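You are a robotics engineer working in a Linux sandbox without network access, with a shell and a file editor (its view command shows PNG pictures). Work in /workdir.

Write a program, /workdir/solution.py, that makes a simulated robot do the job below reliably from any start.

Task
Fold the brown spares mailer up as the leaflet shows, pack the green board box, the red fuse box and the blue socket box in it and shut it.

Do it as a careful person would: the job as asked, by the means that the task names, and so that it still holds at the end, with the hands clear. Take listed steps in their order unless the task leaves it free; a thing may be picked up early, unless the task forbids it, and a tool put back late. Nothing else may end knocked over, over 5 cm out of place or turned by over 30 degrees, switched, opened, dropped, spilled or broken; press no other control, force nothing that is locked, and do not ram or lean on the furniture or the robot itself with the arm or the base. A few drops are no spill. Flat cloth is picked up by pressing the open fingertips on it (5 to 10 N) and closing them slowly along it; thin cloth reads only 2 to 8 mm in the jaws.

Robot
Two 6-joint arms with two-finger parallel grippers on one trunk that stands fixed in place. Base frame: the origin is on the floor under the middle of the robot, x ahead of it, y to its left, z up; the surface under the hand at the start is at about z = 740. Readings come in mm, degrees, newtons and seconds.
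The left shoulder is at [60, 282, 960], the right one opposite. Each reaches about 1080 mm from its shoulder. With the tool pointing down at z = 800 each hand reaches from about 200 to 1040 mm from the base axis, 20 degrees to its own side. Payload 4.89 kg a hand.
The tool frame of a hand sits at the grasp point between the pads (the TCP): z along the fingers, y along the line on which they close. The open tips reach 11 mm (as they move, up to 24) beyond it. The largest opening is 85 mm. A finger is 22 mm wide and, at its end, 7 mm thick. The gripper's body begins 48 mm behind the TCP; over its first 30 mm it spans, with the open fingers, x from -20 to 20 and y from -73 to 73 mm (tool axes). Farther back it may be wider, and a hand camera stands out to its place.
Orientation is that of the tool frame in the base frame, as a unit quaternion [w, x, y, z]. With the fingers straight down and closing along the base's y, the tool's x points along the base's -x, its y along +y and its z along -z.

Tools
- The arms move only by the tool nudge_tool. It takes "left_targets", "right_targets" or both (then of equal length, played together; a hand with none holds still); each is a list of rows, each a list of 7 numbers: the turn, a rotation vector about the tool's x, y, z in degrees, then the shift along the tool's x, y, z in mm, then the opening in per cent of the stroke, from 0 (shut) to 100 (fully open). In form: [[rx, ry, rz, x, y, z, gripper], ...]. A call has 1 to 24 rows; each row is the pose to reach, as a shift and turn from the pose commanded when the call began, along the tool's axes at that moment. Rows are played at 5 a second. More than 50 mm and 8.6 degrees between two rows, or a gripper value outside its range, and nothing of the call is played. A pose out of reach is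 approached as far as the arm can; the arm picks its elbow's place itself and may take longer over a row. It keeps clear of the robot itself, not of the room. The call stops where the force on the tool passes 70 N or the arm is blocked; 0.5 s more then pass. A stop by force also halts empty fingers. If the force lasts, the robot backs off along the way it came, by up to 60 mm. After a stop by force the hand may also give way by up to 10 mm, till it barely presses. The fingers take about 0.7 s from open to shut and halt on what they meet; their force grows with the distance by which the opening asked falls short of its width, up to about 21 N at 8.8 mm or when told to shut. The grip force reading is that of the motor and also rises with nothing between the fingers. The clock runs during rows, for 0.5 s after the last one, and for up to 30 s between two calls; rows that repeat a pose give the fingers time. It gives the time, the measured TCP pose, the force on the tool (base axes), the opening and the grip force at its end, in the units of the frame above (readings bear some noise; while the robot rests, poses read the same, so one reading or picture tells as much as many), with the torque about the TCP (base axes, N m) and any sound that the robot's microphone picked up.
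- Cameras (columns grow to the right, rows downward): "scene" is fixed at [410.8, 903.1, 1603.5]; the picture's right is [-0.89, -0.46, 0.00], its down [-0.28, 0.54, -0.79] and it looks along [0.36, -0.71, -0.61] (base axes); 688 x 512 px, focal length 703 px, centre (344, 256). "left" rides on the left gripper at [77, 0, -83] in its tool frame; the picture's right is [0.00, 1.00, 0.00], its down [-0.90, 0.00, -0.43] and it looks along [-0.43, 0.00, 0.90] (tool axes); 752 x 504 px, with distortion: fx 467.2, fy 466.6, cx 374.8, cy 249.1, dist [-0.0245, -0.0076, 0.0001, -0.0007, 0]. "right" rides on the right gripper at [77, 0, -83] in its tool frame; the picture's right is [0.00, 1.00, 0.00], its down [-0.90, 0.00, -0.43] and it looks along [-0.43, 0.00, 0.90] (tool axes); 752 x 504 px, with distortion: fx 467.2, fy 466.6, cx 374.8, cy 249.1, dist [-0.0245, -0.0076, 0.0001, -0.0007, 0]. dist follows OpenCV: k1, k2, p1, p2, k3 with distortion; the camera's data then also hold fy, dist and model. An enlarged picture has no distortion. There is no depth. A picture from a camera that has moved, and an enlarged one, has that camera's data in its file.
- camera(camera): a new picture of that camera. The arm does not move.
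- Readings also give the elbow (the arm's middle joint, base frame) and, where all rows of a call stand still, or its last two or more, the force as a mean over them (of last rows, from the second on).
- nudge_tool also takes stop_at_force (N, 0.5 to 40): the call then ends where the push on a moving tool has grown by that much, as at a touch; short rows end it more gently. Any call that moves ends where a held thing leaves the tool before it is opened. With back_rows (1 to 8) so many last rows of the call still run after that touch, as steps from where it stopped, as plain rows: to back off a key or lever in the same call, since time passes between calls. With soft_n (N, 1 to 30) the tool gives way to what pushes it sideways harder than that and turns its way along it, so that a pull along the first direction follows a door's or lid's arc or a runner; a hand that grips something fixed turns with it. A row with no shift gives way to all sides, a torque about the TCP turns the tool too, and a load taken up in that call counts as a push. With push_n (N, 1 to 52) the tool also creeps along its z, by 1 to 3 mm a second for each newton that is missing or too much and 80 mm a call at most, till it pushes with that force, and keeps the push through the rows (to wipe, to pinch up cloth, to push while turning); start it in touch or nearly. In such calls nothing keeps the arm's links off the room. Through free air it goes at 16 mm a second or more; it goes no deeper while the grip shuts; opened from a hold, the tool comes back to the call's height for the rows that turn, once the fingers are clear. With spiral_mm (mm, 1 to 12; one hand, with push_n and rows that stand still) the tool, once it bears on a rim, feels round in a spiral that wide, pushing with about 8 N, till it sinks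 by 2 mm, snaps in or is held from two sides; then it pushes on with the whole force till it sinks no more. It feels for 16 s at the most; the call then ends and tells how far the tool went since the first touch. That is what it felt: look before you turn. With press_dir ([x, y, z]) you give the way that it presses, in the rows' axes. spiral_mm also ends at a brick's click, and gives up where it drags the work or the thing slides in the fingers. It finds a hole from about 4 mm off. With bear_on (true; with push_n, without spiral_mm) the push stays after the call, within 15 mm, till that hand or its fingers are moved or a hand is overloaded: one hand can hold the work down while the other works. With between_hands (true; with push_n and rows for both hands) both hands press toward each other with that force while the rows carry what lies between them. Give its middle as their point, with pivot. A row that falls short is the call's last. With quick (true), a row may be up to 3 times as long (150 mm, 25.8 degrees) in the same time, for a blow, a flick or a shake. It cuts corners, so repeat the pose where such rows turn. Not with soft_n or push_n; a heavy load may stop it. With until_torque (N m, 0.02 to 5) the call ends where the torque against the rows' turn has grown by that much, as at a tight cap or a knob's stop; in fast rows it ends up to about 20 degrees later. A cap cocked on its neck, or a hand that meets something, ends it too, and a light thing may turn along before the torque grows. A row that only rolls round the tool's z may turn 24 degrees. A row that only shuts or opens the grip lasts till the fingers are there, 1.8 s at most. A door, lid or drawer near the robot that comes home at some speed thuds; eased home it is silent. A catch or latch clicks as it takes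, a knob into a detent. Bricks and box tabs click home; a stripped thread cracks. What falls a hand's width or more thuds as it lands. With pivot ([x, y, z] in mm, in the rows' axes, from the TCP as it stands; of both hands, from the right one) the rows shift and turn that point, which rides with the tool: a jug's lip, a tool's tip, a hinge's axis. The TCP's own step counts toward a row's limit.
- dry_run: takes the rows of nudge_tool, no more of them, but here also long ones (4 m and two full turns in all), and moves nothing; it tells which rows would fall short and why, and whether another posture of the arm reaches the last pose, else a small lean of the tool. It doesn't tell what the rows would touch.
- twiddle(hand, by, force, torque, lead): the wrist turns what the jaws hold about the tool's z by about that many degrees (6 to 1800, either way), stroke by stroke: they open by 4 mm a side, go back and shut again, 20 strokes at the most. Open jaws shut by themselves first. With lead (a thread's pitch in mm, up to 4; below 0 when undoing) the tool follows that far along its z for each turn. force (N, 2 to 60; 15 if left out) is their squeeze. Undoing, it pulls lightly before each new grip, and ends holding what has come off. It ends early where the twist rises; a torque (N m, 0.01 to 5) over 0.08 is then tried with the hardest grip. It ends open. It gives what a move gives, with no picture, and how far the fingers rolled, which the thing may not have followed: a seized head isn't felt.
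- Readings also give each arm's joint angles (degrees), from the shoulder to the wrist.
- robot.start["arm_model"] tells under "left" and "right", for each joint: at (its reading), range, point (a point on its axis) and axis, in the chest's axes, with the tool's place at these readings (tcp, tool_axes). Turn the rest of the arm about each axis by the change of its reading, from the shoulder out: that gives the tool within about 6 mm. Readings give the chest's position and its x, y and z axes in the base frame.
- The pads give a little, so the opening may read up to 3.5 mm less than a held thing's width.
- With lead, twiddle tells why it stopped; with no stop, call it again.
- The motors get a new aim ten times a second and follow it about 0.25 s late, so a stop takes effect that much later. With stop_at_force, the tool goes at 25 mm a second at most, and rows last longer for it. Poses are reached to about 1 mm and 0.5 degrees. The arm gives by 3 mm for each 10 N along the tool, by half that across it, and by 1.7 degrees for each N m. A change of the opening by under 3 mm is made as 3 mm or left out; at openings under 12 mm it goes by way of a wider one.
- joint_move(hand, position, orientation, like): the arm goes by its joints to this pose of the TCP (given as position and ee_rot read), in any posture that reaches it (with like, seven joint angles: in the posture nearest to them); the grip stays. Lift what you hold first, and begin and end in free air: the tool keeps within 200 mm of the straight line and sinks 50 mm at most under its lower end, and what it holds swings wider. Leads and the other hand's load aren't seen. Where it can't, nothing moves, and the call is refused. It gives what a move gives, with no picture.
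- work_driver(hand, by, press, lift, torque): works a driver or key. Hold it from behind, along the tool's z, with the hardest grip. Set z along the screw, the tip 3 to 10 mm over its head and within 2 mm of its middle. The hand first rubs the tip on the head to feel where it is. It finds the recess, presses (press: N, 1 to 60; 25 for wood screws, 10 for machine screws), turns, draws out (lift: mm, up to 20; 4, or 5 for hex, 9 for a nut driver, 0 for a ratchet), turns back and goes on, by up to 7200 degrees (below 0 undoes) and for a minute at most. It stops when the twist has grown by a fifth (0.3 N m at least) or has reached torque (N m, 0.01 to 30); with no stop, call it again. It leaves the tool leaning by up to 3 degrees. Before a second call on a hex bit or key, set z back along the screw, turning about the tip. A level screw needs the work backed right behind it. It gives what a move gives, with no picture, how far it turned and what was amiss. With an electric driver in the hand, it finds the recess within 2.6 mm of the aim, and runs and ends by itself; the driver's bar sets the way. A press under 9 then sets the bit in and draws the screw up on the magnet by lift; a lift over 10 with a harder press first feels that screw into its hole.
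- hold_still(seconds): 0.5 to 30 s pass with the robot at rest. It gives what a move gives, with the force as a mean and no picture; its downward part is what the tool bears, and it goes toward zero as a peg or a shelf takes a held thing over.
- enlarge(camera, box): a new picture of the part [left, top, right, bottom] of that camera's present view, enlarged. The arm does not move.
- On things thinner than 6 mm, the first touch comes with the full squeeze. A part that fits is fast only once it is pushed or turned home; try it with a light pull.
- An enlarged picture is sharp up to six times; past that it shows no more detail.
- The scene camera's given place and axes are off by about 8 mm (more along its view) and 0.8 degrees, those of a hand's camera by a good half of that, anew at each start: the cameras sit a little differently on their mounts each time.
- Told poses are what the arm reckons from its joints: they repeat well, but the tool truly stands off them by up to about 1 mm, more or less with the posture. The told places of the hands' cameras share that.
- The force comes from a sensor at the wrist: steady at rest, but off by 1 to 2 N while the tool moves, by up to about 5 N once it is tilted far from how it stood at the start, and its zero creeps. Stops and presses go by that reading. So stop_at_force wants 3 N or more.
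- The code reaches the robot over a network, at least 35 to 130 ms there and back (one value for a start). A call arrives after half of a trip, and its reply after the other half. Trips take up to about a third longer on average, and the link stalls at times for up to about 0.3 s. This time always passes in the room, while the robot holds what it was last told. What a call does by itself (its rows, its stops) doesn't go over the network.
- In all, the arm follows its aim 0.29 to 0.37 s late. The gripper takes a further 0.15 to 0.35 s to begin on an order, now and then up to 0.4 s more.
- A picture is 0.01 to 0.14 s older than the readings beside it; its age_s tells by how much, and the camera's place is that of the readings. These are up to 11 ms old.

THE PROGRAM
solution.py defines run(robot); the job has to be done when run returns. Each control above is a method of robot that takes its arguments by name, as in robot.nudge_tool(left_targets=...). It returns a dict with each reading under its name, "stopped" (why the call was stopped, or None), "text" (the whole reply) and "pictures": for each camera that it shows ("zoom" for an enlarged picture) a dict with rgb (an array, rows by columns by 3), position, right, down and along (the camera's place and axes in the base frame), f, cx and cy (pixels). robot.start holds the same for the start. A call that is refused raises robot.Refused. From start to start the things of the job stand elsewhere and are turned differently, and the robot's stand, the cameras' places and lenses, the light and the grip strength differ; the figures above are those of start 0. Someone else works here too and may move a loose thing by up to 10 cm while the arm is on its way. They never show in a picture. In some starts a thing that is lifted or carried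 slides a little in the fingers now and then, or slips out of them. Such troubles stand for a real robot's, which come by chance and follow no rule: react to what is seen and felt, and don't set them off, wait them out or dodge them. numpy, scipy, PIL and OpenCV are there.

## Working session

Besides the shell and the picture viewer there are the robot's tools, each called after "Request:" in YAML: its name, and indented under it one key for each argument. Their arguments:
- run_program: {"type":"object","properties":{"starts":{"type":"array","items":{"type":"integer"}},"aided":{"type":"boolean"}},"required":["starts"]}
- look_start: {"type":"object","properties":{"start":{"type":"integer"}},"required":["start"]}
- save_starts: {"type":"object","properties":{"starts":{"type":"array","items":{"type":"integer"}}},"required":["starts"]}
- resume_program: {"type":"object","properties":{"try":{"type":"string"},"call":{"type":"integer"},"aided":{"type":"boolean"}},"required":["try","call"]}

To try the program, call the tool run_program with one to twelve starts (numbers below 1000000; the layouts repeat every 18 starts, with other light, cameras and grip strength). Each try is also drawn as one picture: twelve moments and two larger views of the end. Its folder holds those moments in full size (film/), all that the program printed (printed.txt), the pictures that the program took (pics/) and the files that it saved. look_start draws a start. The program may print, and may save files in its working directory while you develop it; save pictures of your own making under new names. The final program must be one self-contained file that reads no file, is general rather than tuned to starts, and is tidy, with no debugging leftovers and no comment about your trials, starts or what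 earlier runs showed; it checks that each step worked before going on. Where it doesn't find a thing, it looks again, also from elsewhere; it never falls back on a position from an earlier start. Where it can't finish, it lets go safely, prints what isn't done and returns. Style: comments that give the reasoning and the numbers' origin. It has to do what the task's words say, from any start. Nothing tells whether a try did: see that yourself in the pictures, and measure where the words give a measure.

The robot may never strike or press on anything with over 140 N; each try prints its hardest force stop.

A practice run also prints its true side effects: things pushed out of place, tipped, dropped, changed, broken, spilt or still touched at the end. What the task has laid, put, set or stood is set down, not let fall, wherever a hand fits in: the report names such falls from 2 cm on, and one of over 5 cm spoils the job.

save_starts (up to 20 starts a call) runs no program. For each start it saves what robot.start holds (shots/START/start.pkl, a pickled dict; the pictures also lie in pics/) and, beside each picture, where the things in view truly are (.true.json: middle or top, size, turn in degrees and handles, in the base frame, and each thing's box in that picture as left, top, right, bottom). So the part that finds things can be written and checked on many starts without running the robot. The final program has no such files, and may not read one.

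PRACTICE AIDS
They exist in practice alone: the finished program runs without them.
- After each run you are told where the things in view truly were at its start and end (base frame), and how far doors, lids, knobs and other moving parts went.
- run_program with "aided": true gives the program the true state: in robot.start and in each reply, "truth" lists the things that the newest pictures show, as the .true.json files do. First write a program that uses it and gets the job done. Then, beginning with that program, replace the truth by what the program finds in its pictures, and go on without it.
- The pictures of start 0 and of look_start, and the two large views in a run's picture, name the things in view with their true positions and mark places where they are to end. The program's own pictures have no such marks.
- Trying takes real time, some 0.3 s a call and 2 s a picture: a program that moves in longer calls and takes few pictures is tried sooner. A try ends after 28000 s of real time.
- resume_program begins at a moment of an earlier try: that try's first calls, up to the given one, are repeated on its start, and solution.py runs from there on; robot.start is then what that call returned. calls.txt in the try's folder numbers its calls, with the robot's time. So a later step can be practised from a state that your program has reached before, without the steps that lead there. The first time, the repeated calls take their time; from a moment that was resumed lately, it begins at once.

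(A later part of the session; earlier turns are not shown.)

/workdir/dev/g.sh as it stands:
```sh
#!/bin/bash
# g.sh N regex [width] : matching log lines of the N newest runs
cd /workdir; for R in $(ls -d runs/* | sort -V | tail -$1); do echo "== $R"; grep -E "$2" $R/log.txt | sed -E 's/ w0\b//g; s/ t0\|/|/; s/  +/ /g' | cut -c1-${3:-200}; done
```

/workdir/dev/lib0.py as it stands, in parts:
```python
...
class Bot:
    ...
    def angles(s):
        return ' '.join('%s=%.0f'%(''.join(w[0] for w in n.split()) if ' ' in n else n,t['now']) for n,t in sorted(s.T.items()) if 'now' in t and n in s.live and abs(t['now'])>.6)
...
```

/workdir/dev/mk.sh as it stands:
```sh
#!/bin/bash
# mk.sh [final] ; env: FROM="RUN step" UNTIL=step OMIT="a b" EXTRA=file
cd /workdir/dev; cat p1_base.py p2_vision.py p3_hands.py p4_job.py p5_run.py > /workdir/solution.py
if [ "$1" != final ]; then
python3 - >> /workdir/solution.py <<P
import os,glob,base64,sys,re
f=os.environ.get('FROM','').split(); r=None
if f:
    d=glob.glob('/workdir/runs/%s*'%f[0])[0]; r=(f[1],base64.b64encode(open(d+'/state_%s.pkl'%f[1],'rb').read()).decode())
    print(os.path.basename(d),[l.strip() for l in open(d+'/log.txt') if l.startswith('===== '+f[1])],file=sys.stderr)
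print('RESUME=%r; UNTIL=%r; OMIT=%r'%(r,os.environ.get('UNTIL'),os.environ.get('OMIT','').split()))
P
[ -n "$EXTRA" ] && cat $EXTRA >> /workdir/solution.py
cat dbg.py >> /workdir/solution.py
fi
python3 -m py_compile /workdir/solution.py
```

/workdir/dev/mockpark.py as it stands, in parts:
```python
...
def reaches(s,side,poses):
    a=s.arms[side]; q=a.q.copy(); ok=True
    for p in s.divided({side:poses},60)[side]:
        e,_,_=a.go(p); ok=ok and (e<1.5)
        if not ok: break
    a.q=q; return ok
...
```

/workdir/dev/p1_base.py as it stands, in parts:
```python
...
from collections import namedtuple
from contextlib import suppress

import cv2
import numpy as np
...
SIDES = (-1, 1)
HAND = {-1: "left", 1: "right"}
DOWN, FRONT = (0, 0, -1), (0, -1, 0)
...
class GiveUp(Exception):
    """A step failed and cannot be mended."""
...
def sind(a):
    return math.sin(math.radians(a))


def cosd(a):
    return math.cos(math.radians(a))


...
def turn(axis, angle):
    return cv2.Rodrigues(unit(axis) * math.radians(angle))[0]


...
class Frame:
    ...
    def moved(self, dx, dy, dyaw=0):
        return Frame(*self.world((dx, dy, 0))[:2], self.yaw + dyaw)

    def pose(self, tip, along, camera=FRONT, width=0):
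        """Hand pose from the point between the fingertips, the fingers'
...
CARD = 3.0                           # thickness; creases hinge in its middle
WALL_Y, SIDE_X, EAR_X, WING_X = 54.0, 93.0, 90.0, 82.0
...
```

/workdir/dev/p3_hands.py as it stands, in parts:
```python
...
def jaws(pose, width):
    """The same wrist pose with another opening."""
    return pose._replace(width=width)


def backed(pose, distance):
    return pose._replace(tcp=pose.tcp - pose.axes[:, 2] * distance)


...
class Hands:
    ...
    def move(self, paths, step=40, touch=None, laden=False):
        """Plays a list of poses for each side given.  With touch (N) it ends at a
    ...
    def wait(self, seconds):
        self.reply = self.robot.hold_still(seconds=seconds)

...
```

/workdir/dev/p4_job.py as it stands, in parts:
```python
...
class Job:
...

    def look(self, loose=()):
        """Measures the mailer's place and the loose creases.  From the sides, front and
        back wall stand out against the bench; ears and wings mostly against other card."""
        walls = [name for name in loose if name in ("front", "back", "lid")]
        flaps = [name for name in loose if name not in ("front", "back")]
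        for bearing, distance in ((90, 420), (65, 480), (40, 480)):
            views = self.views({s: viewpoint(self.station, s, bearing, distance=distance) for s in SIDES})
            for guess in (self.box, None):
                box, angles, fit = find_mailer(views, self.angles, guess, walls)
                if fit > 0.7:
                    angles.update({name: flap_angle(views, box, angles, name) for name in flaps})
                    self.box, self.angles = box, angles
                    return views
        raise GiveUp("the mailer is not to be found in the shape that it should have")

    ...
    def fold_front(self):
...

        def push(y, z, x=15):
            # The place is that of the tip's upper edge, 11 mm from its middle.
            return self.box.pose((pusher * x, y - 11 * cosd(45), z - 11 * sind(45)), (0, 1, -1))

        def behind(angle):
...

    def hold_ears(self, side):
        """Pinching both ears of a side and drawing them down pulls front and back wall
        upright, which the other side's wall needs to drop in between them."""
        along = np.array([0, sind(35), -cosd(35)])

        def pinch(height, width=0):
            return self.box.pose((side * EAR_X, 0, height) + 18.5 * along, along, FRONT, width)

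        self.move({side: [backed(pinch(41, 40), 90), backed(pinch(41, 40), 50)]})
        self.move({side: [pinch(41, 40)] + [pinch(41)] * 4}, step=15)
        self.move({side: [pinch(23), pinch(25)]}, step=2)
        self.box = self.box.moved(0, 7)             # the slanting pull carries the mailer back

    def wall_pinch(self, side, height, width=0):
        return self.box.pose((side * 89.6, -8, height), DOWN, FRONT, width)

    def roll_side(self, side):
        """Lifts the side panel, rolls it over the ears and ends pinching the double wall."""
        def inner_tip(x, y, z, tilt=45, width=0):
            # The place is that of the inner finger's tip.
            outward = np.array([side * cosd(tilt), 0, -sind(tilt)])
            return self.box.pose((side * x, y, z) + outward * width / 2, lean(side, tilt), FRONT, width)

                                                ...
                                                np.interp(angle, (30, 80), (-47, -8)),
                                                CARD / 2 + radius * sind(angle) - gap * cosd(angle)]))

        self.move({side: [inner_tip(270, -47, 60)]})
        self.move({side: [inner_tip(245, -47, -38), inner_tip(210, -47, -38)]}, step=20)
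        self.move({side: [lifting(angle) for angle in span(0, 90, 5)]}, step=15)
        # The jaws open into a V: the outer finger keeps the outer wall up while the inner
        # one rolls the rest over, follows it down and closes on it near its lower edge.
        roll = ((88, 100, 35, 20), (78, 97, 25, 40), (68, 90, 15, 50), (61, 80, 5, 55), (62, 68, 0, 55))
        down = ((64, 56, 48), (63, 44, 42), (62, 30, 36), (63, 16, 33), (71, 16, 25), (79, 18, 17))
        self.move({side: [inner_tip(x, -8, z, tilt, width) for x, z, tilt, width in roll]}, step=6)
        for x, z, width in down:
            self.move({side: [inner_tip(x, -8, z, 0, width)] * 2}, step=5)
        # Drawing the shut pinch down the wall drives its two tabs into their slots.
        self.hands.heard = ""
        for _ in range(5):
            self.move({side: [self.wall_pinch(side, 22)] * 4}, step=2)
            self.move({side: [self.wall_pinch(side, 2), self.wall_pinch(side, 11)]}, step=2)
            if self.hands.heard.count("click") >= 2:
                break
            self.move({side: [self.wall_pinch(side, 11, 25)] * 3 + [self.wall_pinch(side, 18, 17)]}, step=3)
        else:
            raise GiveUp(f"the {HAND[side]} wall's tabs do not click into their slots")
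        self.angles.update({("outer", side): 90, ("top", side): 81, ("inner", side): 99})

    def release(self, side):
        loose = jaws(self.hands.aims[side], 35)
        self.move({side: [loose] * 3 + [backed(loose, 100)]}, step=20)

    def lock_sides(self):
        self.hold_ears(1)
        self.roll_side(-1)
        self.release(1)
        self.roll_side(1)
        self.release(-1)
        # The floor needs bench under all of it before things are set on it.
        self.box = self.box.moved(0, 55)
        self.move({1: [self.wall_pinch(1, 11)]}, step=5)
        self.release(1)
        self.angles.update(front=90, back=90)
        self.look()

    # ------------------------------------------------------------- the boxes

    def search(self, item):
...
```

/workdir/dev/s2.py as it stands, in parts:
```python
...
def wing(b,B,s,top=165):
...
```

Request:
run_program:
  starts: [2,7,13,3]
  aided: true

```text
start 2: the program ran to its end; ended at 259 s after 120 calls; force stops 0; side effects: none; picture: runs/035_start2/film.png
truly, at the start (base frame, mm): brown spares mailer middle [860.0, 87.0, 741.0], turned 97.0 degrees; green board box middle [985.0, 328.0, 748.0], turned -1.0 degrees; brown spares mailer inside top [856.0, 87.0, 743.0], turned 97.0 degrees; red fuse box middle [761.0, -225.0, 748.0], turned 147.0 degrees; blue socket box middle [850.0, -287.0, 748.0], turned -143.0 degrees; brown spares mailer right lid wing middle [682.0, 172.0, 741.0], turned to 0.0 degrees (shut 90.0, open 0.0); brown spares mailer right back ear middle [765.0, 191.0, 741.0], turned to 0.0 degrees (shut 90.0, open 0.0); brown spares mailer left lid wing middle [706.0, -36.0, 741.0], turned to 0.0 degrees (shut 90.0, open 0.0); brown spares mailer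 right inner wall middle [839.0, 277.0, 741.0], turned to 0.0 degrees (shut 90.0, open 0.0); brown spares mailer lid middle [694.0, 68.0, 741.0], turned to -0.0 degrees (shut 90.0, open 0.0); brown spares mailer right wall top middle [842.0, 244.0, 741.0], turned to 0.0 degrees (shut 90.0, open 0.0); brown spares mailer tuck flap middle [615.0, 59.0, 741.0], turned to -0.0 degrees (shut 90.0, open 0.0); brown spares mailer right outer wall middle [846.0, 210.0, 741.0], turned to -0.0 degrees (shut 90.0, open 0.0); brown spares mailer back wall middle [776.0, 77.0, 741.0], turned to -0.0 degrees (shut 90.0, open 0.0); brown spares mailer left back ear middle [791.0, -35.0, 741.0], turned to 0.0 degrees (shut 90.0, open 0.0); brown spares mailer right front ear middle [930.0, 210.0, 741.0], turned to -0.0 degrees (shut 90.0, open 0.0)
truly, at the end (base frame, mm): brown spares mailer middle [549.0, 130.0, 741.0], turned -134.0 degrees; green board box middle [985.0, 328.0, 748.0], turned -1.0 degrees; brown spares mailer inside top [552.0, 127.0, 743.0], turned -134.0 degrees; red fuse box middle [761.0, -225.0, 748.0], turned 147.0 degrees; blue socket box middle [850.0, -287.0, 748.0], turned -143.0 degrees; brown spares mailer left lid wing middle [673.0, 155.0, 854.0], turned to 0.1 degrees (shut 90.0, open 0.0); brown spares mailer right lid wing middle [528.0, 5.0, 854.0], turned to 0.1 degrees (shut 90.0, open 0.0); brown spares mailer tuck flap middle [608.0, 72.0, 932.0], turned to 1.5 degrees (shut 90.0, open 0.0); brown spares mailer lid middle [601.0, 80.0, 854.0], turned to 1.4 degrees (shut 90.0, open 0.0); brown spares mailer left back ear middle [671.0, 170.0, 770.0], turned to -1.2 degrees (shut 90.0, open 0.0); brown spares mailer right back ear middle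 [513.0, 7.0, 770.0], turned to -1.2 degrees (shut 90.0, open 0.0); brown spares mailer right inner wall middle [416.0, -7.0, 742.0], turned to -0.0 degrees (shut 90.0, open 0.0); brown spares mailer right wall top middle [439.0, 17.0, 742.0], turned to 0.0 degrees (shut 90.0, open 0.0); brown spares mailer left inner wall middle [682.0, 267.0, 742.0], turned to 0.8 degrees (shut 90.0, open 0.0); brown spares mailer left wall top middle [659.0, 243.0, 742.0], turned to -0.3 degrees (shut 90.0, open 0.0); brown spares mailer right outer wall middle [463.0, 41.0, 742.0], turned to 0.0 degrees (shut 90.0, open 0.0)
truly, parts that move: brown spares mailer right lid wing turns from 90 (shut) to 0 (open) degrees: 0 at the start, 0 to 0.1 on the way, 0.1 at the end; brown spares mailer right back ear turns from 90 (shut) to 0 (open) degrees: 0 at the start, -1.2 to 0.1 on the way, -1.2 at the end; brown spares mailer left lid wing turns from 90 (shut) to 0 (open) degrees: 0 at the start, 0 to 0.1 on the way, 0.1 at the end; brown spares mailer right inner wall turns from 90 (shut) to 0 (open) degrees: 0 at the start, 0 to 0 on the way, -0 at the end; brown spares mailer lid turns from 90 (shut) to 0 (open) degrees: -0 at the start, -0 to 14.4 on the way, 1.4 at the end; brown spares mailer right wall top turns from 90 (shut) to 0 (open) degrees: 0 at the start, 0 to 0 on the way, 0 at the end; brown spares mailer tuck flap turns from 90 (shut) to 0 (open) degrees: -0 at the start, -0 to 2.6 on the way, 1.5 at the end; brown spares mailer right outer wall turns from 90 (shut) to 0 (open) degrees: -0 at the start, -0.1 to 0.1 on the way, 0 at the end
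Stopped: the front wall does not stay up.  Not done: raising front and back wall, turning the ears in, locking the side walls, packing the boxes, turning the wings in, shutting the lid

start 7: the program ran to its end; ended at 754 s after 327 calls; force stops 0; side effects: none; picture: runs/035_start7/film.png
truly, at the start (base frame, mm): brown spares mailer middle [792.0, 195.0, 741.0], turned -30.0 degrees; green board box middle [1047.0, 430.0, 748.0], turned -93.0 degrees; brown spares mailer inside top [794.0, 198.0, 743.0], turned -30.0 degrees; red fuse box middle [786.0, -29.0, 748.0], turned -153.0 degrees; blue socket box middle [988.0, -50.0, 748.0], turned -15.0 degrees; brown spares mailer left inner wall middle [627.0, 292.0, 741.0], turned to -0.0 degrees (shut 90.0, open 0.0); brown spares mailer left wall top middle [656.0, 275.0, 741.0], turned to -0.0 degrees (shut 90.0, open 0.0); brown spares mailer left outer wall middle [685.0, 258.0, 741.0], turned to -0.0 degrees (shut 90.0, open 0.0); brown spares mailer left front ear middle [652.0, 181.0, 741.0], turned to -0.0 degrees (shut 90.0, open 0.0); brown spares mailer front wall middle [749.0, 122.0, 741.0], turned to 0.0 degrees (shut 90.0, open 0.0); brown spares mailer left back ear middle [736.0, 324.0, 741.0], turned to 0.0 degrees (shut 90.0, open 0.0); brown spares mailer left lid wing middle [787.0, 393.0, 741.0], turned to 0.0 degrees (shut 90.0, open 0.0); brown spares mailer right front ear middle [848.0, 66.0, 741.0], turned to -0.0 degrees (shut 90.0, open 0.0)
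truly, at the end (base frame, mm): brown spares mailer right wall top middle [702.0, -88.0, 803.0], turned to 80.6 degrees (shut 90.0, open 0.0); brown spares mailer left wall top middle [704.0, 93.0, 803.0], turned to 80.0 degrees (shut 90.0, open 0.0); brown spares mailer right lid wing middle [702.0, -77.0, 780.0], turned to 96.5 degrees (shut 90.0, open 0.0); brown spares mailer left lid wing middle [704.0, 81.0, 780.0], turned to 98.5 degrees (shut 90.0, open 0.0); brown spares mailer right outer wall middle [702.0, -91.0, 772.0], turned to 89.6 degrees (shut 90.0, open 0.0); brown spares mailer left outer wall middle [704.0, 96.0, 772.0], turned to 89.6 degrees (shut 90.0, open 0.0); brown spares mailer right inner wall middle [702.0, -84.0, 774.0], turned to 98.6 degrees (shut 90.0, open 0.0); brown spares mailer left inner wall middle [704.0, 89.0, 774.0], turned to 99.2 degrees (shut 90.0, open 0.0); brown spares mailer lid middle [703.0, 2.0, 802.0], turned to 89.6 degrees (shut 90.0, open 0.0); brown spares mailer tuck flap middle [651.0, 3.0, 774.0], turned to 90.0 degrees (shut 90.0, open 0.0); brown spares mailer front wall middle [649.0, 3.0, 772.0], turned to 89.2 degrees (shut 90.0, open 0.0); brown spares mailer back wall middle [756.0, 2.0, 772.0], turned to 91.2 degrees (shut 90.0, open 0.0)
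truly, parts that move: brown spares mailer left inner wall turns from 90 (shut) to 0 (open) degrees: -0 at the start, -0.1 to 107.7 on the way, 99.2 at the end; brown spares mailer left wall top turns from 90 (shut) to 0 (open) degrees: -0 at the start, -0.1 to 87.8 on the way, 80 at the end; brown spares mailer left outer wall turns from 90 (shut) to 0 (open) degrees: -0 at the start, -0 to 90.3 on the way, 89.6 at the end; brown spares mailer left front ear turns from 90 (shut) to 0 (open) degrees: -0 at the start, -0 to 148.3 on the way, 89.5 at the end; brown spares mailer front wall turns from 90 (shut) to 0 (open) degrees: 0 at the start, -0.1 to 132.3 on the way, 89.2 at the end; brown spares mailer left back ear turns from 90 (shut) to 0 (open) degrees: 0 at the start, -1.3 to 145.7 on the way, 89.5 at the end; brown spares mailer left lid wing turns from 90 (shut) to 0 (open) degrees: 0 at the start, 0 to 165.9 on the way, 98.5 at the end; brown spares mailer right front ear turns from 90 (shut) to 0 (open) degrees: -0 at the start, -0 to 153.9 on the way, 89.5 at the end
The mailer is folded, packed and shut.

start 13: the program ran to its end; ended at 312 s after 146 calls; force stops 0; side effects: none; picture: runs/035_start13/film.png
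truly, at the start (base frame, mm): brown spares mailer middle [822.0, 150.0, 741.0], turned 69.0 degrees; green board box middle [1046.0, 227.0, 748.0], turned -34.0 degrees; brown spares mailer inside top [818.0, 151.0, 743.0], turned 69.0 degrees; red fuse box middle [726.0, -243.0, 748.0], turned -25.0 degrees; blue socket box middle [707.0, -130.0, 748.0], turned -26.0 degrees; brown spares mailer tuck flap middle [592.0, 240.0, 741.0], turned to -0.0 degrees (shut 90.0, open 0.0); brown spares mailer right lid wing middle [704.0, 308.0, 741.0], turned to 0.0 degrees (shut 90.0, open 0.0); brown spares mailer lid middle [666.0, 211.0, 741.0], turned to -0.0 degrees (shut 90.0, open 0.0); brown spares mailer right back ear middle [786.0, 286.0, 741.0], turned to 0.0 degrees (shut 90.0, open 0.0); brown spares mailer back wall middle [743.0, 181.0, 741.0], turned to -0.0 degrees (shut 90.0, open 0.0); brown spares mailer left lid wing middle [628.0, 114.0, 741.0], turned to 0.0 degrees (shut 90.0, open 0.0); brown spares mailer right outer wall middle [867.0, 265.0, 741.0], turned to -0.0 degrees (shut 90.0, open 0.0); brown spares mailer right wall top middle [879.0, 297.0, 741.0], turned to 0.0 degrees (shut 90.0, open 0.0); brown spares mailer left back ear middle [703.0, 74.0, 741.0], turned to 0.0 degrees (shut 90.0, open 0.0); brown spares mailer right inner wall middle [892.0, 328.0, 741.0], turned to 0.0 degrees (shut 90.0, open 0.0); brown spares mailer left inner wall middle [753.0, -28.0, 741.0], turned to 0.0 degrees (shut 90.0, open 0.0)
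truly, at the end (base frame, mm): brown spares mailer middle [549.0, 129.0, 741.0], turned -134.0 degrees; green board box middle [887.0, 280.0, 748.0], turned -33.0 degrees; brown spares mailer inside top [551.0, 126.0, 743.0], turned -134.0 degrees; red fuse box middle [726.0, -243.0, 748.0], turned -25.0 degrees; blue socket box middle [638.0, -277.0, 748.0], turned -27.0 degrees; brown spares mailer left lid wing middle [673.0, 154.0, 854.0], turned to 0.1 degrees (shut 90.0, open 0.0); brown spares mailer right lid wing middle [527.0, 4.0, 854.0], turned to 0.1 degrees (shut 90.0, open 0.0); brown spares mailer tuck flap middle [608.0, 71.0, 932.0], turned to 1.5 degrees (shut 90.0, open 0.0); brown spares mailer lid middle [600.0, 79.0, 854.0], turned to 1.4 degrees (shut 90.0, open 0.0); brown spares mailer left back ear middle [671.0, 169.0, 770.0], turned to -1.2 degrees (shut 90.0, open 0.0); brown spares mailer right back ear middle [512.0, 6.0, 770.0], turned to -1.2 degrees (shut 90.0, open 0.0); brown spares mailer right inner wall middle [415.0, -8.0, 742.0], turned to 0.0 degrees (shut 90.0, open 0.0); brown spares mailer right wall top middle [438.0, 16.0, 742.0], turned to 0.0 degrees (shut 90.0, open 0.0); brown spares mailer left inner wall middle [682.0, 266.0, 742.0], turned to 0.2 degrees (shut 90.0, open 0.0); brown spares mailer left wall top middle [659.0, 242.0, 742.0], turned to -0.0 degrees (shut 90.0, open 0.0); brown spares mailer right outer wall middle [462.0, 40.0, 742.0], turned to 0.0 degrees (shut 90.0, open 0.0)
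truly, parts that move: brown spares mailer tuck flap turns from 90 (shut) to 0 (open) degrees: -0 at the start, -0 to 2.7 on the way, 1.5 at the end; brown spares mailer right lid wing turns from 90 (shut) to 0 (open) degrees: 0 at the start, 0 to 0.1 on the way, 0.1 at the end; brown spares mailer lid turns from 90 (shut) to 0 (open) degrees: -0 at the start, -0 to 14.2 on the way, 1.4 at the end; brown spares mailer right back ear turns from 90 (shut) to 0 (open) degrees: 0 at the start, -1.2 to 0.1 on the way, -1.2 at the end; brown spares mailer back wall turns from 90 (shut) to 0 (open) degrees: -0 at the start, -0.4 to 80.3 on the way, 80.3 at the end; brown spares mailer left lid wing turns from 90 (shut) to 0 (open) degrees: 0 at the start, 0 to 0.1 on the way, 0.1 at the end; brown spares mailer right outer wall turns from 90 (shut) to 0 (open) degrees: -0 at the start, -0.3 to 0.1 on the way, 0 at the end; brown spares mailer right wall top turns from 90 (shut) to 0 (open) degrees: 0 at the start, 0 to 0 on the way, 0 at the end
Stopped: the front wall does not stay up.  Not done: raising front and back wall, turning the ears in, locking the side walls, packing the boxes, turning the wings in, shutting the lid

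start 3: the program ran to its end; ended at 353 s after 143 calls; force stops 0; side effects: none; picture: runs/035_start3/film.png
truly, at the start (base frame, mm): brown spares mailer middle [719.0, 18.0, 741.0], turned -112.0 degrees; green board box middle [835.0, 382.0, 748.0], turned -151.0 degrees; brown spares mailer inside top [722.0, 17.0, 743.0], turned -112.0 degrees; red fuse box middle [815.0, -275.0, 748.0], turned -133.0 degrees; blue socket box middle [921.0, -327.0, 748.0], turned -154.0 degrees; brown spares mailer left front ear middle [684.0, 155.0, 741.0], turned to -0.0 degrees (shut 90.0, open 0.0); brown spares mailer right inner wall middle [648.0, -159.0, 741.0], turned to 0.0 degrees (shut 90.0, open 0.0); brown spares mailer left inner wall middle [790.0, 196.0, 741.0], turned to 0.0 degrees (shut 90.0, open 0.0); brown spares mailer left wall top middle [777.0, 165.0, 741.0], turned to 0.0 degrees (shut 90.0, open 0.0); brown spares mailer left outer wall middle [765.0, 133.0, 741.0], turned to -0.0 degrees (shut 90.0, open 0.0); brown spares mailer right wall top middle [660.0, -128.0, 741.0], turned to 0.0 degrees (shut 90.0, open 0.0); brown spares mailer right outer wall middle [673.0, -97.0, 741.0], turned to -0.0 degrees (shut 90.0, open 0.0); brown spares mailer right front ear middle [599.0, -56.0, 741.0], turned to -0.0 degrees (shut 90.0, open 0.0); brown spares mailer front wall middle [640.0, 50.0, 741.0], turned to 0.0 degrees (shut 90.0, open 0.0); brown spares mailer left back ear middle [838.0, 93.0, 741.0], turned to 0.0 degrees (shut 90.0, open 0.0); brown spares mailer right back ear middle [754.0, -118.0, 741.0], turned to 0.0 degrees (shut 90.0, open 0.0)
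truly, at the end (base frame, mm): brown spares mailer middle [601.0, -5.0, 741.0], turned -90.0 degrees; green board box middle [835.0, 382.0, 748.0], turned -151.0 degrees; brown spares mailer inside top [605.0, -5.0, 743.0], turned -90.0 degrees; red fuse box middle [815.0, -275.0, 748.0], turned -133.0 degrees; blue socket box middle [921.0, -327.0, 748.0], turned -154.0 degrees; brown spares mailer left lid wing middle [662.0, 99.0, 855.0], turned to 0.0 degrees (shut 90.0, open 0.0); brown spares mailer tuck flap middle [667.0, -5.0, 934.0], turned to 1.4 degrees (shut 90.0, open 0.0); brown spares mailer left wall top middle [601.0, 85.0, 803.0], turned to 74.4 degrees (shut 90.0, open 0.0); brown spares mailer right lid wing middle [663.0, -109.0, 855.0], turned to 0.0 degrees (shut 90.0, open 0.0); brown spares mailer right front ear middle [569.0, -95.0, 772.0], turned to 89.9 degrees (shut 90.0, open 0.0); brown spares mailer lid middle [663.0, -5.0, 855.0], turned to 0.4 degrees (shut 90.0, open 0.0); brown spares mailer left inner wall middle [601.0, 81.0, 774.0], turned to 104.7 degrees (shut 90.0, open 0.0); brown spares mailer left outer wall middle [601.0, 88.0, 772.0], turned to 89.7 degrees (shut 90.0, open 0.0); brown spares mailer right back ear middle [634.0, -99.0, 772.0], turned to 81.5 degrees (shut 90.0, open 0.0); brown spares mailer left front ear middle [568.0, 85.0, 772.0], turned to 89.5 degrees (shut 90.0, open 0.0); brown spares mailer left back ear middle [633.0, 85.0, 772.0], turned to 89.5 degrees (shut 90.0, open 0.0)
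truly, parts that move: brown spares mailer left front ear turns from 90 (shut) to 0 (open) degrees: -0 at the start, -0 to 150.5 on the way, 89.5 at the end; brown spares mailer right inner wall turns from 90 (shut) to 0 (open) degrees: 0 at the start, 0 to 0.3 on the way, 0.3 at the end; brown spares mailer left inner wall turns from 90 (shut) to 0 (open) degrees: 0 at the start, 0 to 110.8 on the way, 104.7 at the end; brown spares mailer left wall top turns from 90 (shut) to 0 (open) degrees: 0 at the start, 0 to 80.5 on the way, 74.4 at the end; brown spares mailer left outer wall turns from 90 (shut) to 0 (open) degrees: -0 at the start, -0 to 90.3 on the way, 89.7 at the end; brown spares mailer right wall top turns from 90 (shut) to 0 (open) degrees: 0 at the start, -0.1 to 0 on the way, -0.1 at the end; brown spares mailer right outer wall turns from 90 (shut) to 0 (open) degrees: -0 at the start, -0 to 1.2 on the way, 0.8 at the end; brown spares mailer right front ear turns from 90 (shut) to 0 (open) degrees: -0 at the start, -0 to 154.1 on the way, 89.9 at the end
Stopped: the left wall's tabs do not click into their slots.  Not done: locking the side walls, packing the boxes, turning the wings in, shutting the lid
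```

```bash
cd /workdir; sed -n '/===== raise_walls/,$p' runs/035_start2/log.txt | sed -E 's/  +/ /g; s/ w0\b//g' | grep -E "fold_front|let_go|SEE" | head -8 | cut -c1-330; echo; sed -n '/===== turn_ears/,$p' runs/035_start3/log.txt | grep -E "SEE|FLAP"| cut -c1-100; sed -n '/===== lock_sides/,$p' runs/035_start3/log.txt | sed -E 's/  +/ /g' | cut -c1-150 | head -24; echo; grep -E "roll_side.*(click)|roll_side" runs/035_start7/log.txt | grep -cE "w9|w10"; grep -n click runs/035_start7/log.txt | cut -c1-150
```

```text
SEE fit 0.90 at 550 128 -134.1 err [-1.3 -2.2] 0.1 back=82 | t0.1
101 fold_front:839 |l -38 -148 6 F-1 2 0|r 21 4 40 F0 -1 -3 | M -1 -2 1 y0.1 t0| left hand out of reach, approached as far as the arm can: row 16 (row 16: the arm would meet the robot's body; short by 35.0 mm and 0.0 degrees)
102 let_go:597 |l -38 -157 14 F-1 3 -2 w16 | M -1 -2 1 y0.1 t0| left hand out of reach, approached as far as the arm can: row 6 (row 6: the arm would meet the robot's body; short by 13.0 mm and 0.0 degrees)
103 let_go:597 |r 76 4 156 F0 -1 -3 w16 | M -1 -2 1 y0.1 t0|
SEE fit 0.92 at 550 127 -134.1 err [-1.2 -2.5] 0.1 back=82 front=2 | t0.1
107 fold_front:839 |l -38 -147 6 F-1 2 -1|r 20 5 40 F1 -1 -3 | M -1 -3 1 y0.1 t0| left hand out of reach, approached as far as the arm can: row 16 (row 16: the arm would meet the robot's body; short by 34.0 mm and 0.0 degrees)
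108 let_go:597 |l -37 -157 15 F-1 2 -1 w16 | M -1 -3 1 y0.1 t0| left hand out of reach, approached as far as the arm can: row 6 (row 6: the arm would meet the robot's body; short by 13.0 mm and 0.0 degrees)
109 let_go:597 |r 76 5 157 F0 -2 -4 w16 | M -1 -3 1 y0.1 t0|

SEE fit 0.96 at 596 -4 -90.1 err [ 1.2 -0.5] 0.1 back=72 front=79 |  t0.3
FLAP right front ear 88 89.9 True
FLAP right back ear 80 81.3 True
SEE fit 0.96 at 596 -6 -89.7 err [ 1.2 -1. ] -0.3 back=70 front=79 |  t0.2
FLAP left front ear 88 88.1 True
FLAP left back ear 80 81.6 True
===== lock_sides after call 111
112 hold_ears:913 |r 90 -18 67 F-1 0 -1 w40 | M 1 -1 1 y-0.3 t0|
113 hold_ears:914 |r 90 11 25 F-1 0 -1 w3 | M -1 0 2 y-0.3 t0|rbe=89
114 hold_ears:915 |r 89 11 19 F-1 -8 20 w3 | M -1 1 2 y-0.3 t0|bw=78 fw=81
115 roll_side:939 |l -269 -47 60 F-2 -1 -1 w0|r 89 3 18 F0 -7 15 w3 | M -1 -5 2 y-0.3 t0|
116 roll_side:940 |l -210 -47 -39 F-2 -1 -1 w0|r 89 3 18 F-1 -6 15 w3 | M -1 -5 2 y-0.3 t0|bw=80
117 roll_side:941 |l -100 -8 100 F-3 -1 0 w0|r 89 4 17 F-2 -4 13 w3 | M -1 -4 2 y-0.3 t0|lbe=88 liw=6 low=85 lwt=6
118 roll_side:946 |l -89 -7 69 F0 0 3 w55|r 89 4 17 F-2 -4 12 w3 | M -1 -4 1 y-0.3 t0|liw=23 low=90 lwt=63
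119 roll_side:948 |l -88 -8 57 F0 1 3 w48|r 89 4 17 F-2 -4 12 w3 | M -1 -4 1 y-0.3 t0|lbe=91 liw=27 low=87 lwt=80
120 roll_side:948 |l -83 -8 45 F1 0 3 w42|r 89 4 17 F-2 -4 12 w3 | M -1 -4 1 y-0.3 t0|liw=49 lwt=78
121 roll_side:948 |l -80 -8 30 F1 0 2 w36|r 89 4 17 F-2 -4 12 w3 | M -1 -4 1 y-0.3 t0|liw=66
122 roll_side:948 |l -80 -8 16 F0 1 1 w34|r 89 4 16 F-2 -4 12 w3 | M -1 -4 1 y-0.3 t0|liw=77 lwt=76
123 roll_side:948 |l -84 -8 16 F-1 1 0 w24|r 90 4 16 F0 -4 11 w3 | M -1 -4 2 y-0.3 t0|liw=87
124 roll_side:948 |l -87 -7 17 F0 0 -1 w16|r 90 5 16 F0 -2 11 w3 | M 0 -3 2 y-0.3 t0|liw=99 low=89 lwt=73
125 roll_side:952 |l -90 -8 20 F0 1 -4 w9|r 90 5 16 F2 -2 12 w3 | M 0 -3 3 y0.7 t1|liw=111 lwt=69 rbe=91
126 roll_side:953 |l -90 -7 16 F-5 -2 13 w9|r 90 5 15 F1 0 8 w3 | M 0 -3 1 y-0.3 t0|fw=83
127 roll_side:956 |l -89 -7 18 F0 0 0 w17|r 90 5 15 F0 -1 8 w3 | M 0 -3 1 y-0.3 t0|liw=108
128 roll_side:952 |l -90 -8 21 F-1 0 0 w9|r 90 5 15 F1 -1 7 w3 | M 0 -3 3 y0.7 t1|lwt=72
129 roll_side:953 |l -90 -7 19 F-5 -3 20 w9|r 90 5 14 F0 0 6 w3 | M 0 -2 2 y-0.3 t0|
130 roll_side:956 |l -89 -8 17 F0 0 0 w17|r 90 5 14 F0 -1 6 w3 | M 0 -2 2 y-0.3 t0|
131 roll_side:952 |l -90 -8 21 F-3 -1 -2 w9|r 90 5 14 F0 0 6 w3 | M 0 -2 3 y-0.3 t1|
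132 roll_side:953 |l -90 -7 18 F-6 -3 18 w9|r 90 5 14 F0 2 4 w3 | M 0 -2 1 y-0.3 t0|liw=106 lwt=74
133 roll_side:956 |l -89 -8 18 F0 0 -1 w17 | M 0 -2 2 y-0.3 t0|
134 roll_side:952 |l -90 -8 21 F-1 1 -1 w9 | M 0 -2 2 y-0.3 t0|

14
194:192 roll_side:953 |l -91 -7 17 F-3 -4 13 w9|r 90 4 12 F2 1 6 w3 | M -2 -1 1 y-0.4 t0|liw=100 lwt=80 heard: click, click
207:205 roll_side:953 |l -89 -6 16 F0 0 11 w9|r 91 -8 15 F4 -3 12 w9 | M 0 0 1 y0.6 t0|riw=100 rwt=80 heard: click, click
```

```bash
cd /workdir; cat > dev/ed.py <<'E'
def sub(f,pairs):
    f='/workdir/dev/'+f; s=open(f).read()
    for a,b in pairs:
        assert s.count(a)==1,(s.count(a),a)
        s=s.replace(a,b)
    open(f,'w').write(s)
def span_(f,a,b,new):
    f='/workdir/dev/'+f; s=open(f).read(); i=s.index(a); j=s.index(b,i); open(f,'w').write(s[:i]+new+s[j:])
E
python3 - <<'E'
exec(open('/workdir/dev/ed.py').read())
sub('p4_job.py',[
('''        def push(y, z, x=15):
            # The place is that of the tip's upper edge, 11 mm from its middle.
            return self.box.pose((pusher * x, y - 11 * cosd(45), z - 11 * sind(45)), (0, 1, -1))
''','''        def swung(swing, y, z, x=15):
            # The place is that of the tip's upper corner; the tip measures 22 by 13 mm.
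            heading = turn((0, 0, pusher), swing)
            corner = heading @ (pusher * 6.5, 11 * cosd(45), 11 * sind(45))
            return self.box.pose((pusher * x, y, z) - corner, heading @ (0, 1, -1), heading @ FRONT)

        # The wrist swings out to its side as far as it must to clear the robot's body.
        swing = next((swing for swing in (0, 15, 30) if self.hands.reaches(
            pusher, [swung(swing, -140, 100, 120), swung(swing, -150, -22)])), 40)
        push = partial(swung, swing)
'''),
('''    def look(self, loose=()):''','''    def look(self, loose=(), sides=SIDES):'''),
('''distance=distance) for s in SIDES})''','''distance=distance) for s in sides})'''),
])
sub('p1_base.py',[('from contextlib import suppress\n','from contextlib import suppress\nfrom functools import partial\n')])
span_('p4_job.py','    def hold_ears(self, side):','    def wall_pinch(','''    def ear_pinch(self, side, height, width=0):
        """Pinch over the gap between a side's ears, with the pads' middle (18.5 mm behind the
        tips) at that height.  The hand leans to the front to pass the lid's wing."""
        along = np.array([0, sind(35), -cosd(35)])
        return self.box.pose((side * EAR_X, 0, height) + 18.5 * along, along, FRONT, width)

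    def draw_ears_down(self, side):
        """Drawn down, the ears pull front and back wall upright.  They must slip between the
        pads for that, and the arm gives first, so the aim is lowered by what the hand lags."""
        aim = 22
        for _ in range(3):
            self.move({side: [self.ear_pinch(side, aim)]}, step=2)
            height = self.hands.pose(side).tcp[2] - self.ear_pinch(side, 0).tcp[2]
            if height < 29:
                break
            aim = max(aim - (height - 26), 6)
        self.move({side: [self.ear_pinch(side, height - 4)]}, step=3)

    def hold_ears(self, side):
        """Holds front and back wall upright by the ears of one side; leaning out, they would
        lift the other side's ears against the wall that is to be rolled over them."""
        around = self.ear_pinch(side, 46, 40)
        self.move({side: [backed(around, 90), backed(around, 50)]})
        self.move({side: [around] + [jaws(around, 0)] * 4}, step=15)
        self.draw_ears_down(side)
        self.box = self.box.moved(0, 5)             # the slanting pull carries the mailer back
        self.angles.update(front=88, back=85)
        self.look(["front", "back"], [-side])

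''')
span_('p4_job.py','        # Drawing the shut pinch down the wall','    def release(','''        self.angles.update({("outer", side): 90, ("top", side): 81, ("inner", side): 99})

    def click_in(self, side, helper=None):
        """Drawing the shut pinch down the double wall drives its two tabs into their slots."""
        self.hands.heard = ""
        for _ in range(5):
            self.move({side: [self.wall_pinch(side, 22)] * 4}, step=2)
            self.move({side: [self.wall_pinch(side, 2), self.wall_pinch(side, 11)]}, step=2)
            if self.hands.heard.count("click") >= 2:
                return
            # The ears still stand too high.  This pinch keeps them where they are while the
            # hand at the other ears takes a new hold, and lets go while that draws them lower.
            if helper:
                loose = self.ear_pinch(helper, 42, 20)
                self.move({helper: [jaws(self.hands.aims[helper], 20)] * 3 + [loose] + [jaws(loose, 0)] * 4}, step=10)
            self.move({side: [self.wall_pinch(side, 11, 25)] * 3 + [self.wall_pinch(side, 20, 17)]}, step=3)
            if helper:
                self.draw_ears_down(helper)
        raise GiveUp(f"the {HAND[side]} wall's tabs do not click into their slots")

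''')
sub('p4_job.py',[('''        self.roll_side(-1)
        self.release(1)
        self.roll_side(1)
''','''        self.roll_side(-1)
        self.click_in(-1, helper=1)
        self.release(1)
        self.roll_side(1)
        self.click_in(1)
''')])
E
FROM="035_start3 lock_sides" UNTIL=lock_sides dev/mk.sh
```

```text
035_start3 ['===== lock_sides after call 111']
```

Request:
resume_program:
  try: "035_start3"
  call: 111
  aided: true

```text
start 3: the program ran to its end; ended at 419 s after 57 calls; force stops 0; side effects: none; picture: runs/036_start3/film.png
truly, at the start (base frame, mm): brown spares mailer middle [719.0, 18.0, 741.0], turned -112.0 degrees; green board box middle [835.0, 382.0, 748.0], turned -151.0 degrees; brown spares mailer inside top [722.0, 17.0, 743.0], turned -112.0 degrees; red fuse box middle [815.0, -275.0, 748.0], turned -133.0 degrees; blue socket box middle [921.0, -327.0, 748.0], turned -154.0 degrees; brown spares mailer left front ear middle [684.0, 155.0, 741.0], turned to -0.0 degrees (shut 90.0, open 0.0); brown spares mailer right inner wall middle [648.0, -159.0, 741.0], turned to 0.0 degrees (shut 90.0, open 0.0); brown spares mailer left inner wall middle [790.0, 196.0, 741.0], turned to 0.0 degrees (shut 90.0, open 0.0); brown spares mailer left wall top middle [777.0, 165.0, 741.0], turned to 0.0 degrees (shut 90.0, open 0.0); brown spares mailer left outer wall middle [765.0, 133.0, 741.0], turned to -0.0 degrees (shut 90.0, open 0.0); brown spares mailer right wall top middle [660.0, -128.0, 741.0], turned to 0.0 degrees (shut 90.0, open 0.0); brown spares mailer right outer wall middle [673.0, -97.0, 741.0], turned to -0.0 degrees (shut 90.0, open 0.0); brown spares mailer right front ear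 middle [599.0, -56.0, 741.0], turned to -0.0 degrees (shut 90.0, open 0.0); brown spares mailer front wall middle [640.0, 50.0, 741.0], turned to 0.0 degrees (shut 90.0, open 0.0); brown spares mailer left back ear middle [838.0, 93.0, 741.0], turned to 0.0 degrees (shut 90.0, open 0.0); brown spares mailer right back ear middle [754.0, -118.0, 741.0], turned to 0.0 degrees (shut 90.0, open 0.0)
truly, at the end (base frame, mm): brown spares mailer middle [611.0, -2.0, 742.0], turned -86.0 degrees; green board box middle [835.0, 382.0, 748.0], turned -151.0 degrees; brown spares mailer inside top [615.0, -2.0, 743.0], turned -86.0 degrees; red fuse box middle [815.0, -275.0, 748.0], turned -133.0 degrees; blue socket box middle [921.0, -327.0, 748.0], turned -154.0 degrees; brown spares mailer left lid wing middle [676.0, 107.0, 854.0], turned to -1.3 degrees (shut 90.0, open 0.0); brown spares mailer right front ear middle [582.0, -95.0, 775.0], turned to 89.6 degrees (shut 90.0, open 0.0); brown spares mailer left inner wall middle [604.0, 99.0, 804.0], turned to 66.1 degrees (shut 90.0, open 0.0); brown spares mailer right lid wing middle [692.0, -101.0, 854.0], turned to 0.0 degrees (shut 90.0, open 0.0); brown spares mailer tuck flap middle [696.0, 4.0, 932.0], turned to 1.2 degrees (shut 90.0, open 0.0); brown spares mailer left wall top middle [601.0, 128.0, 793.0], turned to 46.5 degrees (shut 90.0, open 0.0); brown spares mailer lid middle [684.0, 3.0, 853.0], turned to -0.3 degrees (shut 90.0, open 0.0); brown spares mailer right back ear middle [654.0, -93.0, 774.0], turned to 81.4 degrees (shut 90.0, open 0.0); brown spares mailer left front ear middle [568.0, 85.0, 775.0], turned to 88.1 degrees (shut 90.0, open 0.0); brown spares mailer front wall middle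 [552.0, -7.0, 771.0], turned to 79.2 degrees (shut 90.0, open 0.0); brown spares mailer left back ear middle [640.0, 93.0, 774.0], turned to 81.7 degrees (shut 90.0, open 0.0)
truly, parts that move: brown spares mailer left front ear turns from 90 (shut) to 0 (open) degrees: -0 at the start, -0 to 150.5 on the way, 88.1 at the end; brown spares mailer right inner wall turns from 90 (shut) to 0 (open) degrees: 0 at the start, 0 to 0.3 on the way, 0.3 at the end; brown spares mailer left inner wall turns from 90 (shut) to 0 (open) degrees: 0 at the start, 0 to 110.9 on the way, 66.1 at the end; brown spares mailer left wall top turns from 90 (shut) to 0 (open) degrees: 0 at the start, 0 to 91.5 on the way, 46.5 at the end; brown spares mailer left outer wall turns from 90 (shut) to 0 (open) degrees: -0 at the start, -0 to 90 on the way, 89.4 at the end; brown spares mailer right wall top turns from 90 (shut) to 0 (open) degrees: 0 at the start, -0.1 to 0 on the way, -0.1 at the end; brown spares mailer right outer wall turns from 90 (shut) to 0 (open) degrees: -0 at the start, -0 to 0.9 on the way, 0.7 at the end; brown spares mailer right front ear turns from 90 (shut) to 0 (open) degrees: -0 at the start, -0 to 154.1 on the way, 89.6 at the end
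Stopped: the left wall's tabs do not click into their slots.  Not done: locking the side walls, packing the boxes, turning the wings in, shutting the lid
```

```bash
cd /workdir; dev/g.sh 1 "hold_ears|draw_ears|SEE|click_in|FAILED|STOP" 150
```

```text
== runs/036_start3
112 hold_ears:935 |r 90 -18 71 F-1 0 -1 w40 | M 1 -1 1 y-0.3|bw=70 fw=79 lfe=88 rbe=81 rfe=90
113 hold_ears:936 |r 90 12 29 F-1 0 -1 w3 | M -1 0 2 y-0.3|lbe=82 rbe=89
114 draw_ears_do:924 |r 89 9 17 F0 -8 19 w3 | M -1 1 2 y-0.3|bw=84 fw=85
115 draw_ears_do:924 |r 89 10 10 F-2 -8 18 w3 | M -1 3 2 y0.7|bw=92 fw=91
116 draw_ears_do:929 |r 90 12 10 F-2 -1 6 w3 | M -1 4 2 y0.7|
SEE fit 0.75 at 610 -3 -85.6 err [ 1.2 -8.8] -3.4 front=86 back=96 | t0.2
128 roll_side:972 |l -87 -7 18 F0 0 0 w17 | M 1 -9 2 y-4.4|liw=109 low=90 lwt=69 STOP stopped in row 2 (left hand): the held thing left the tool; the 
130 click_in:979 |l -89 -9 20 F1 -3 -1 w10|r 92 -8 10 F-1 3 6 w3 | M 1 -10 3 y-3.4 t1|
131 click_in:980 |l -89 -9 18 F-3 -9 20 w10|r 92 -8 10 F-1 5 4 w3 | M 1 -9 1 y-3.4|
132 click_in:987 |l -89 -7 18 F-2 -4 17 w9|r 91 11 28 F2 1 -1 w3 | M 2 -3 2 y-0.4|
133 click_in:988 |l -89 -8 20 F1 1 -1 w17 | M -1 -3 2 y-0.4 t1|liw=102
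134 draw_ears_do:924 |r 89 12 26 F-1 -3 38 w3 | M -1 -2 2 y-0.4|
135 draw_ears_do:924 |r 89 13 13 F-2 -2 42 w3 | M -1 -2 2 y-0.4|
136 draw_ears_do:929 |r 90 13 13 F-2 3 7 w3 | M -1 -2 2 y-0.4|
137 click_in:979 |l -91 -9 21 F-3 -1 0 w9|r 90 13 13 F1 2 7 w3 | M -0 -3 2 y-0.4|liw=111
138 click_in:980 |l -90 -8 20 F-7 -5 21 w9|r 90 13 13 F1 2 5 w3 | M -0 -3 1 y-0.4|
139 click_in:987 |l -89 -8 20 F-5 -6 22 w9|r 91 11 27 F2 1 -2 w3 | M 1 -1 2 y-0.4|
140 click_in:988 |l -89 -8 19 F1 0 -1 w17 | M -1 -2 2 y-0.4|liw=103
141 draw_ears_do:924 |r 89 11 27 F-2 -6 40 w3 | M -1 -1 2 y-0.4|
142 draw_ears_do:924 |r 89 12 13 F-2 -2 42 w3 | M -1 -1 2 y-0.4|
143 draw_ears_do:929 |r 89 12 13 F-2 3 8 w3 | M -1 -1 2 y-0.4|
144 click_in:979 |l -91 -9 21 F-3 0 0 w9|r 90 12 13 F1 2 8 w3 | M -0 -2 2 y-0.4|liw=111
145 click_in:980 |l -90 -8 20 F-7 -6 22 w9|r 90 12 12 F1 3 8 w3 | M -0 -1 2 y-0.4|
146 click_in:987 |l -90 -7 19 F-4 -1 17 w9|r 91 11 27 F2 0 -1 w3 | M 1 0 2 y-0.4|
147 click_in:988 |l -89 -8 20 F1 0 -1 w17 | M -1 0 2 y-0.4|liw=103
148 draw_ears_do:924 |r 89 11 27 F-2 -6 40 w3 | M -1 0 2 y-0.4|
149 draw_ears_do:924 |r 89 13 13 F0 -4 42 w3 | M -1 0 2 y-0.4|
150 draw_ears_do:929 |r 89 13 13 F-2 2 7 w3 | M -1 0 2 y-0.4|
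151 click_in:979 |l -91 -8 21 F-3 -1 -1 w9|r 90 12 13 F0 2 8 w3 | M -0 0 2 y-0.4|liw=111
152 click_in:980 |l -90 -8 20 F-6 -4 20 w9|r 90 12 12 F1 2 10 w3 | M -0 0 2 y-0.4|
153 click_in:987 |l -90 -8 19 F-4 -2 19 w9|r 91 11 27 F0 1 -2 w3 | M 1 1 2 y-0.4|
154 click_in:988 |l -89 -8 20 F1 0 -1 w17 | M -1 1 3 y-0.4 t1|liw=103
155 draw_ears_do:924 |r 89 11 27 F-1 -5 39 w3 | M -1 1 2 y-0.4|
156 draw_ears_do:924 |r 89 13 13 F0 -3 43 w3 | M -1 1 1 y-0.4|
157 draw_ears_do:929 |r 89 13 13 F-2 2 7 w3 | M -1 1 2 y-0.4|
158 click_in:979 |l -91 -8 21 F-3 0 -1 w9|r 90 13 13 F0 2 7 w3 | M -0 1 2 y-0.4|liw=111
159 click_in:980 |l -90 -8 20 F-7 -5 23 w9|r 90 12 12 F0 2 8 w3 | M -0 1 2 y-0.4|
160 click_in:987 |l -90 -8 20 F-4 -2 20 w9|r 91 11 27 F1 1 -1 w3 | M 1 2 2 y-0.4|
161 click_in:988 |l -89 -8 19 F1 1 -1 w17 | M -1 2 2 y-0.4|liw=103
162 draw_ears_do:924 |r 89 11 27 F0 -8 40 w3 | M -1 2 2 y-0.4|
163 draw_ears_do:924 |r 89 13 13 F-1 -4 42 w3 | M -1 2 2 y-0.4|
164 draw_ears_do:929 |r 89 13 13 F-2 1 8 w3 | M -1 2 2 y-0.4|
FAILED lock_sides GiveUp("the left wall's tabs do not click into their slots")
```

```bash
cd /workdir; python3 - <<'E'
exec(open('/workdir/dev/ed.py').read())
span_('p4_job.py','    def draw_ears_down(self, side):','    def wall_pinch(','''    def hold_ears(self, side):
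        """Pinching both ears of a side and drawing them down pulls front and back wall upright.
        Leaning out, these would lift the other side's ears against the wall to be rolled over
        them; leaning in, they would jam it.  Each mm adds 1.8 degrees to the two together."""
        start = 46
        around = self.ear_pinch(side, start, 40)
        self.move({side: [backed(around, 90), backed(around, 50)]})
        self.move({side: [around] + [jaws(around, 0)] * 4}, step=15)
        if not CARD - 2 < self.hands.pose(side).width < 3 * CARD:
            raise GiveUp("the ears are not between the fingers")

        def drawn():
            return top - self.hands.pose(side).tcp[2]

        # The arm gives before the ears slip between the pads, so the hand's own way counts.
        top, depth = self.hands.pose(side).tcp[2], 0
        wanted = (2 * 87.5 - self.angles["front"] - self.angles["back"]) / 1.8
        while drawn() < wanted - 0.5 and depth < wanted + 18:
            depth += wanted - drawn()
            self.move({side: [self.ear_pinch(side, start - depth)]}, step=2)
        self.move({side: [self.ear_pinch(side, start - drawn() - 6)]}, step=3)
        self.box = self.box.moved(0, 4)             # the slanting pull carries the mailer back

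''')
span_('p4_job.py','    def click_in(','    def release(','''    def click_in(self, side):
        """Drawing the shut pinch down the double wall drives its two tabs into their slots."""
        for _ in range(5):
            self.move({side: [self.wall_pinch(side, 22)] * 4}, step=2)
            self.move({side: [self.wall_pinch(side, 2), self.wall_pinch(side, 11)]}, step=2)
            if self.hands.heard.count("click") >= 2:
                return
            self.move({side: [self.wall_pinch(side, 11, 25)] * 3 + [self.wall_pinch(side, 18, 17)]}, step=3)
        raise GiveUp(f"the {HAND[side]} wall's tabs do not click into their slots")

''')
sub('p4_job.py',[('self.click_in(-1, helper=1)','self.click_in(-1)'),
('''    def look(self, loose=(), sides=SIDES):''','''    def look(self, loose=()):'''),
('''distance=distance) for s in sides})''','''distance=distance) for s in SIDES})'''),
('''        roll = ((88, 100, 35, 20), (78, 97, 25, 40), (68, 90, 15, 50), (61, 80, 5, 55), (62, 68, 0, 55))
        down = ((64, 56, 48), (63, 44, 42), (62, 30, 36), (63, 16, 33), (71, 16, 25), (79, 18, 17))
        self.move({side: [inner_tip(x, -8, z, tilt, width) for x, z, tilt, width in roll]}, step=6)
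''','''        roll = ((88, 100, 35, 20), (78, 97, 25, 40), (68, 90, 15, 50), (61, 80, 5, 55), (62, 68, 0, 55),
                (64, 56, 0, 48), (63, 44, 0, 42))
        down = ((62, 30, 36), (63, 16, 33), (71, 16, 25), (79, 18, 17))
        self.move({side: [inner_tip(x, -8, z, tilt, width) for x, z, tilt, width in roll]}, step=6)
        # Here the outer of the two top creases is bent most.  Once that has set, the inner
        # one is the stronger spring and presses the tabs down.
        self.hands.wait(10)
        self.hands.heard = ""
'''),
])
E
FROM="035_start3 lock_sides" UNTIL=lock_sides dev/mk.sh
```

```text
035_start3 ['===== lock_sides after call 111']
```

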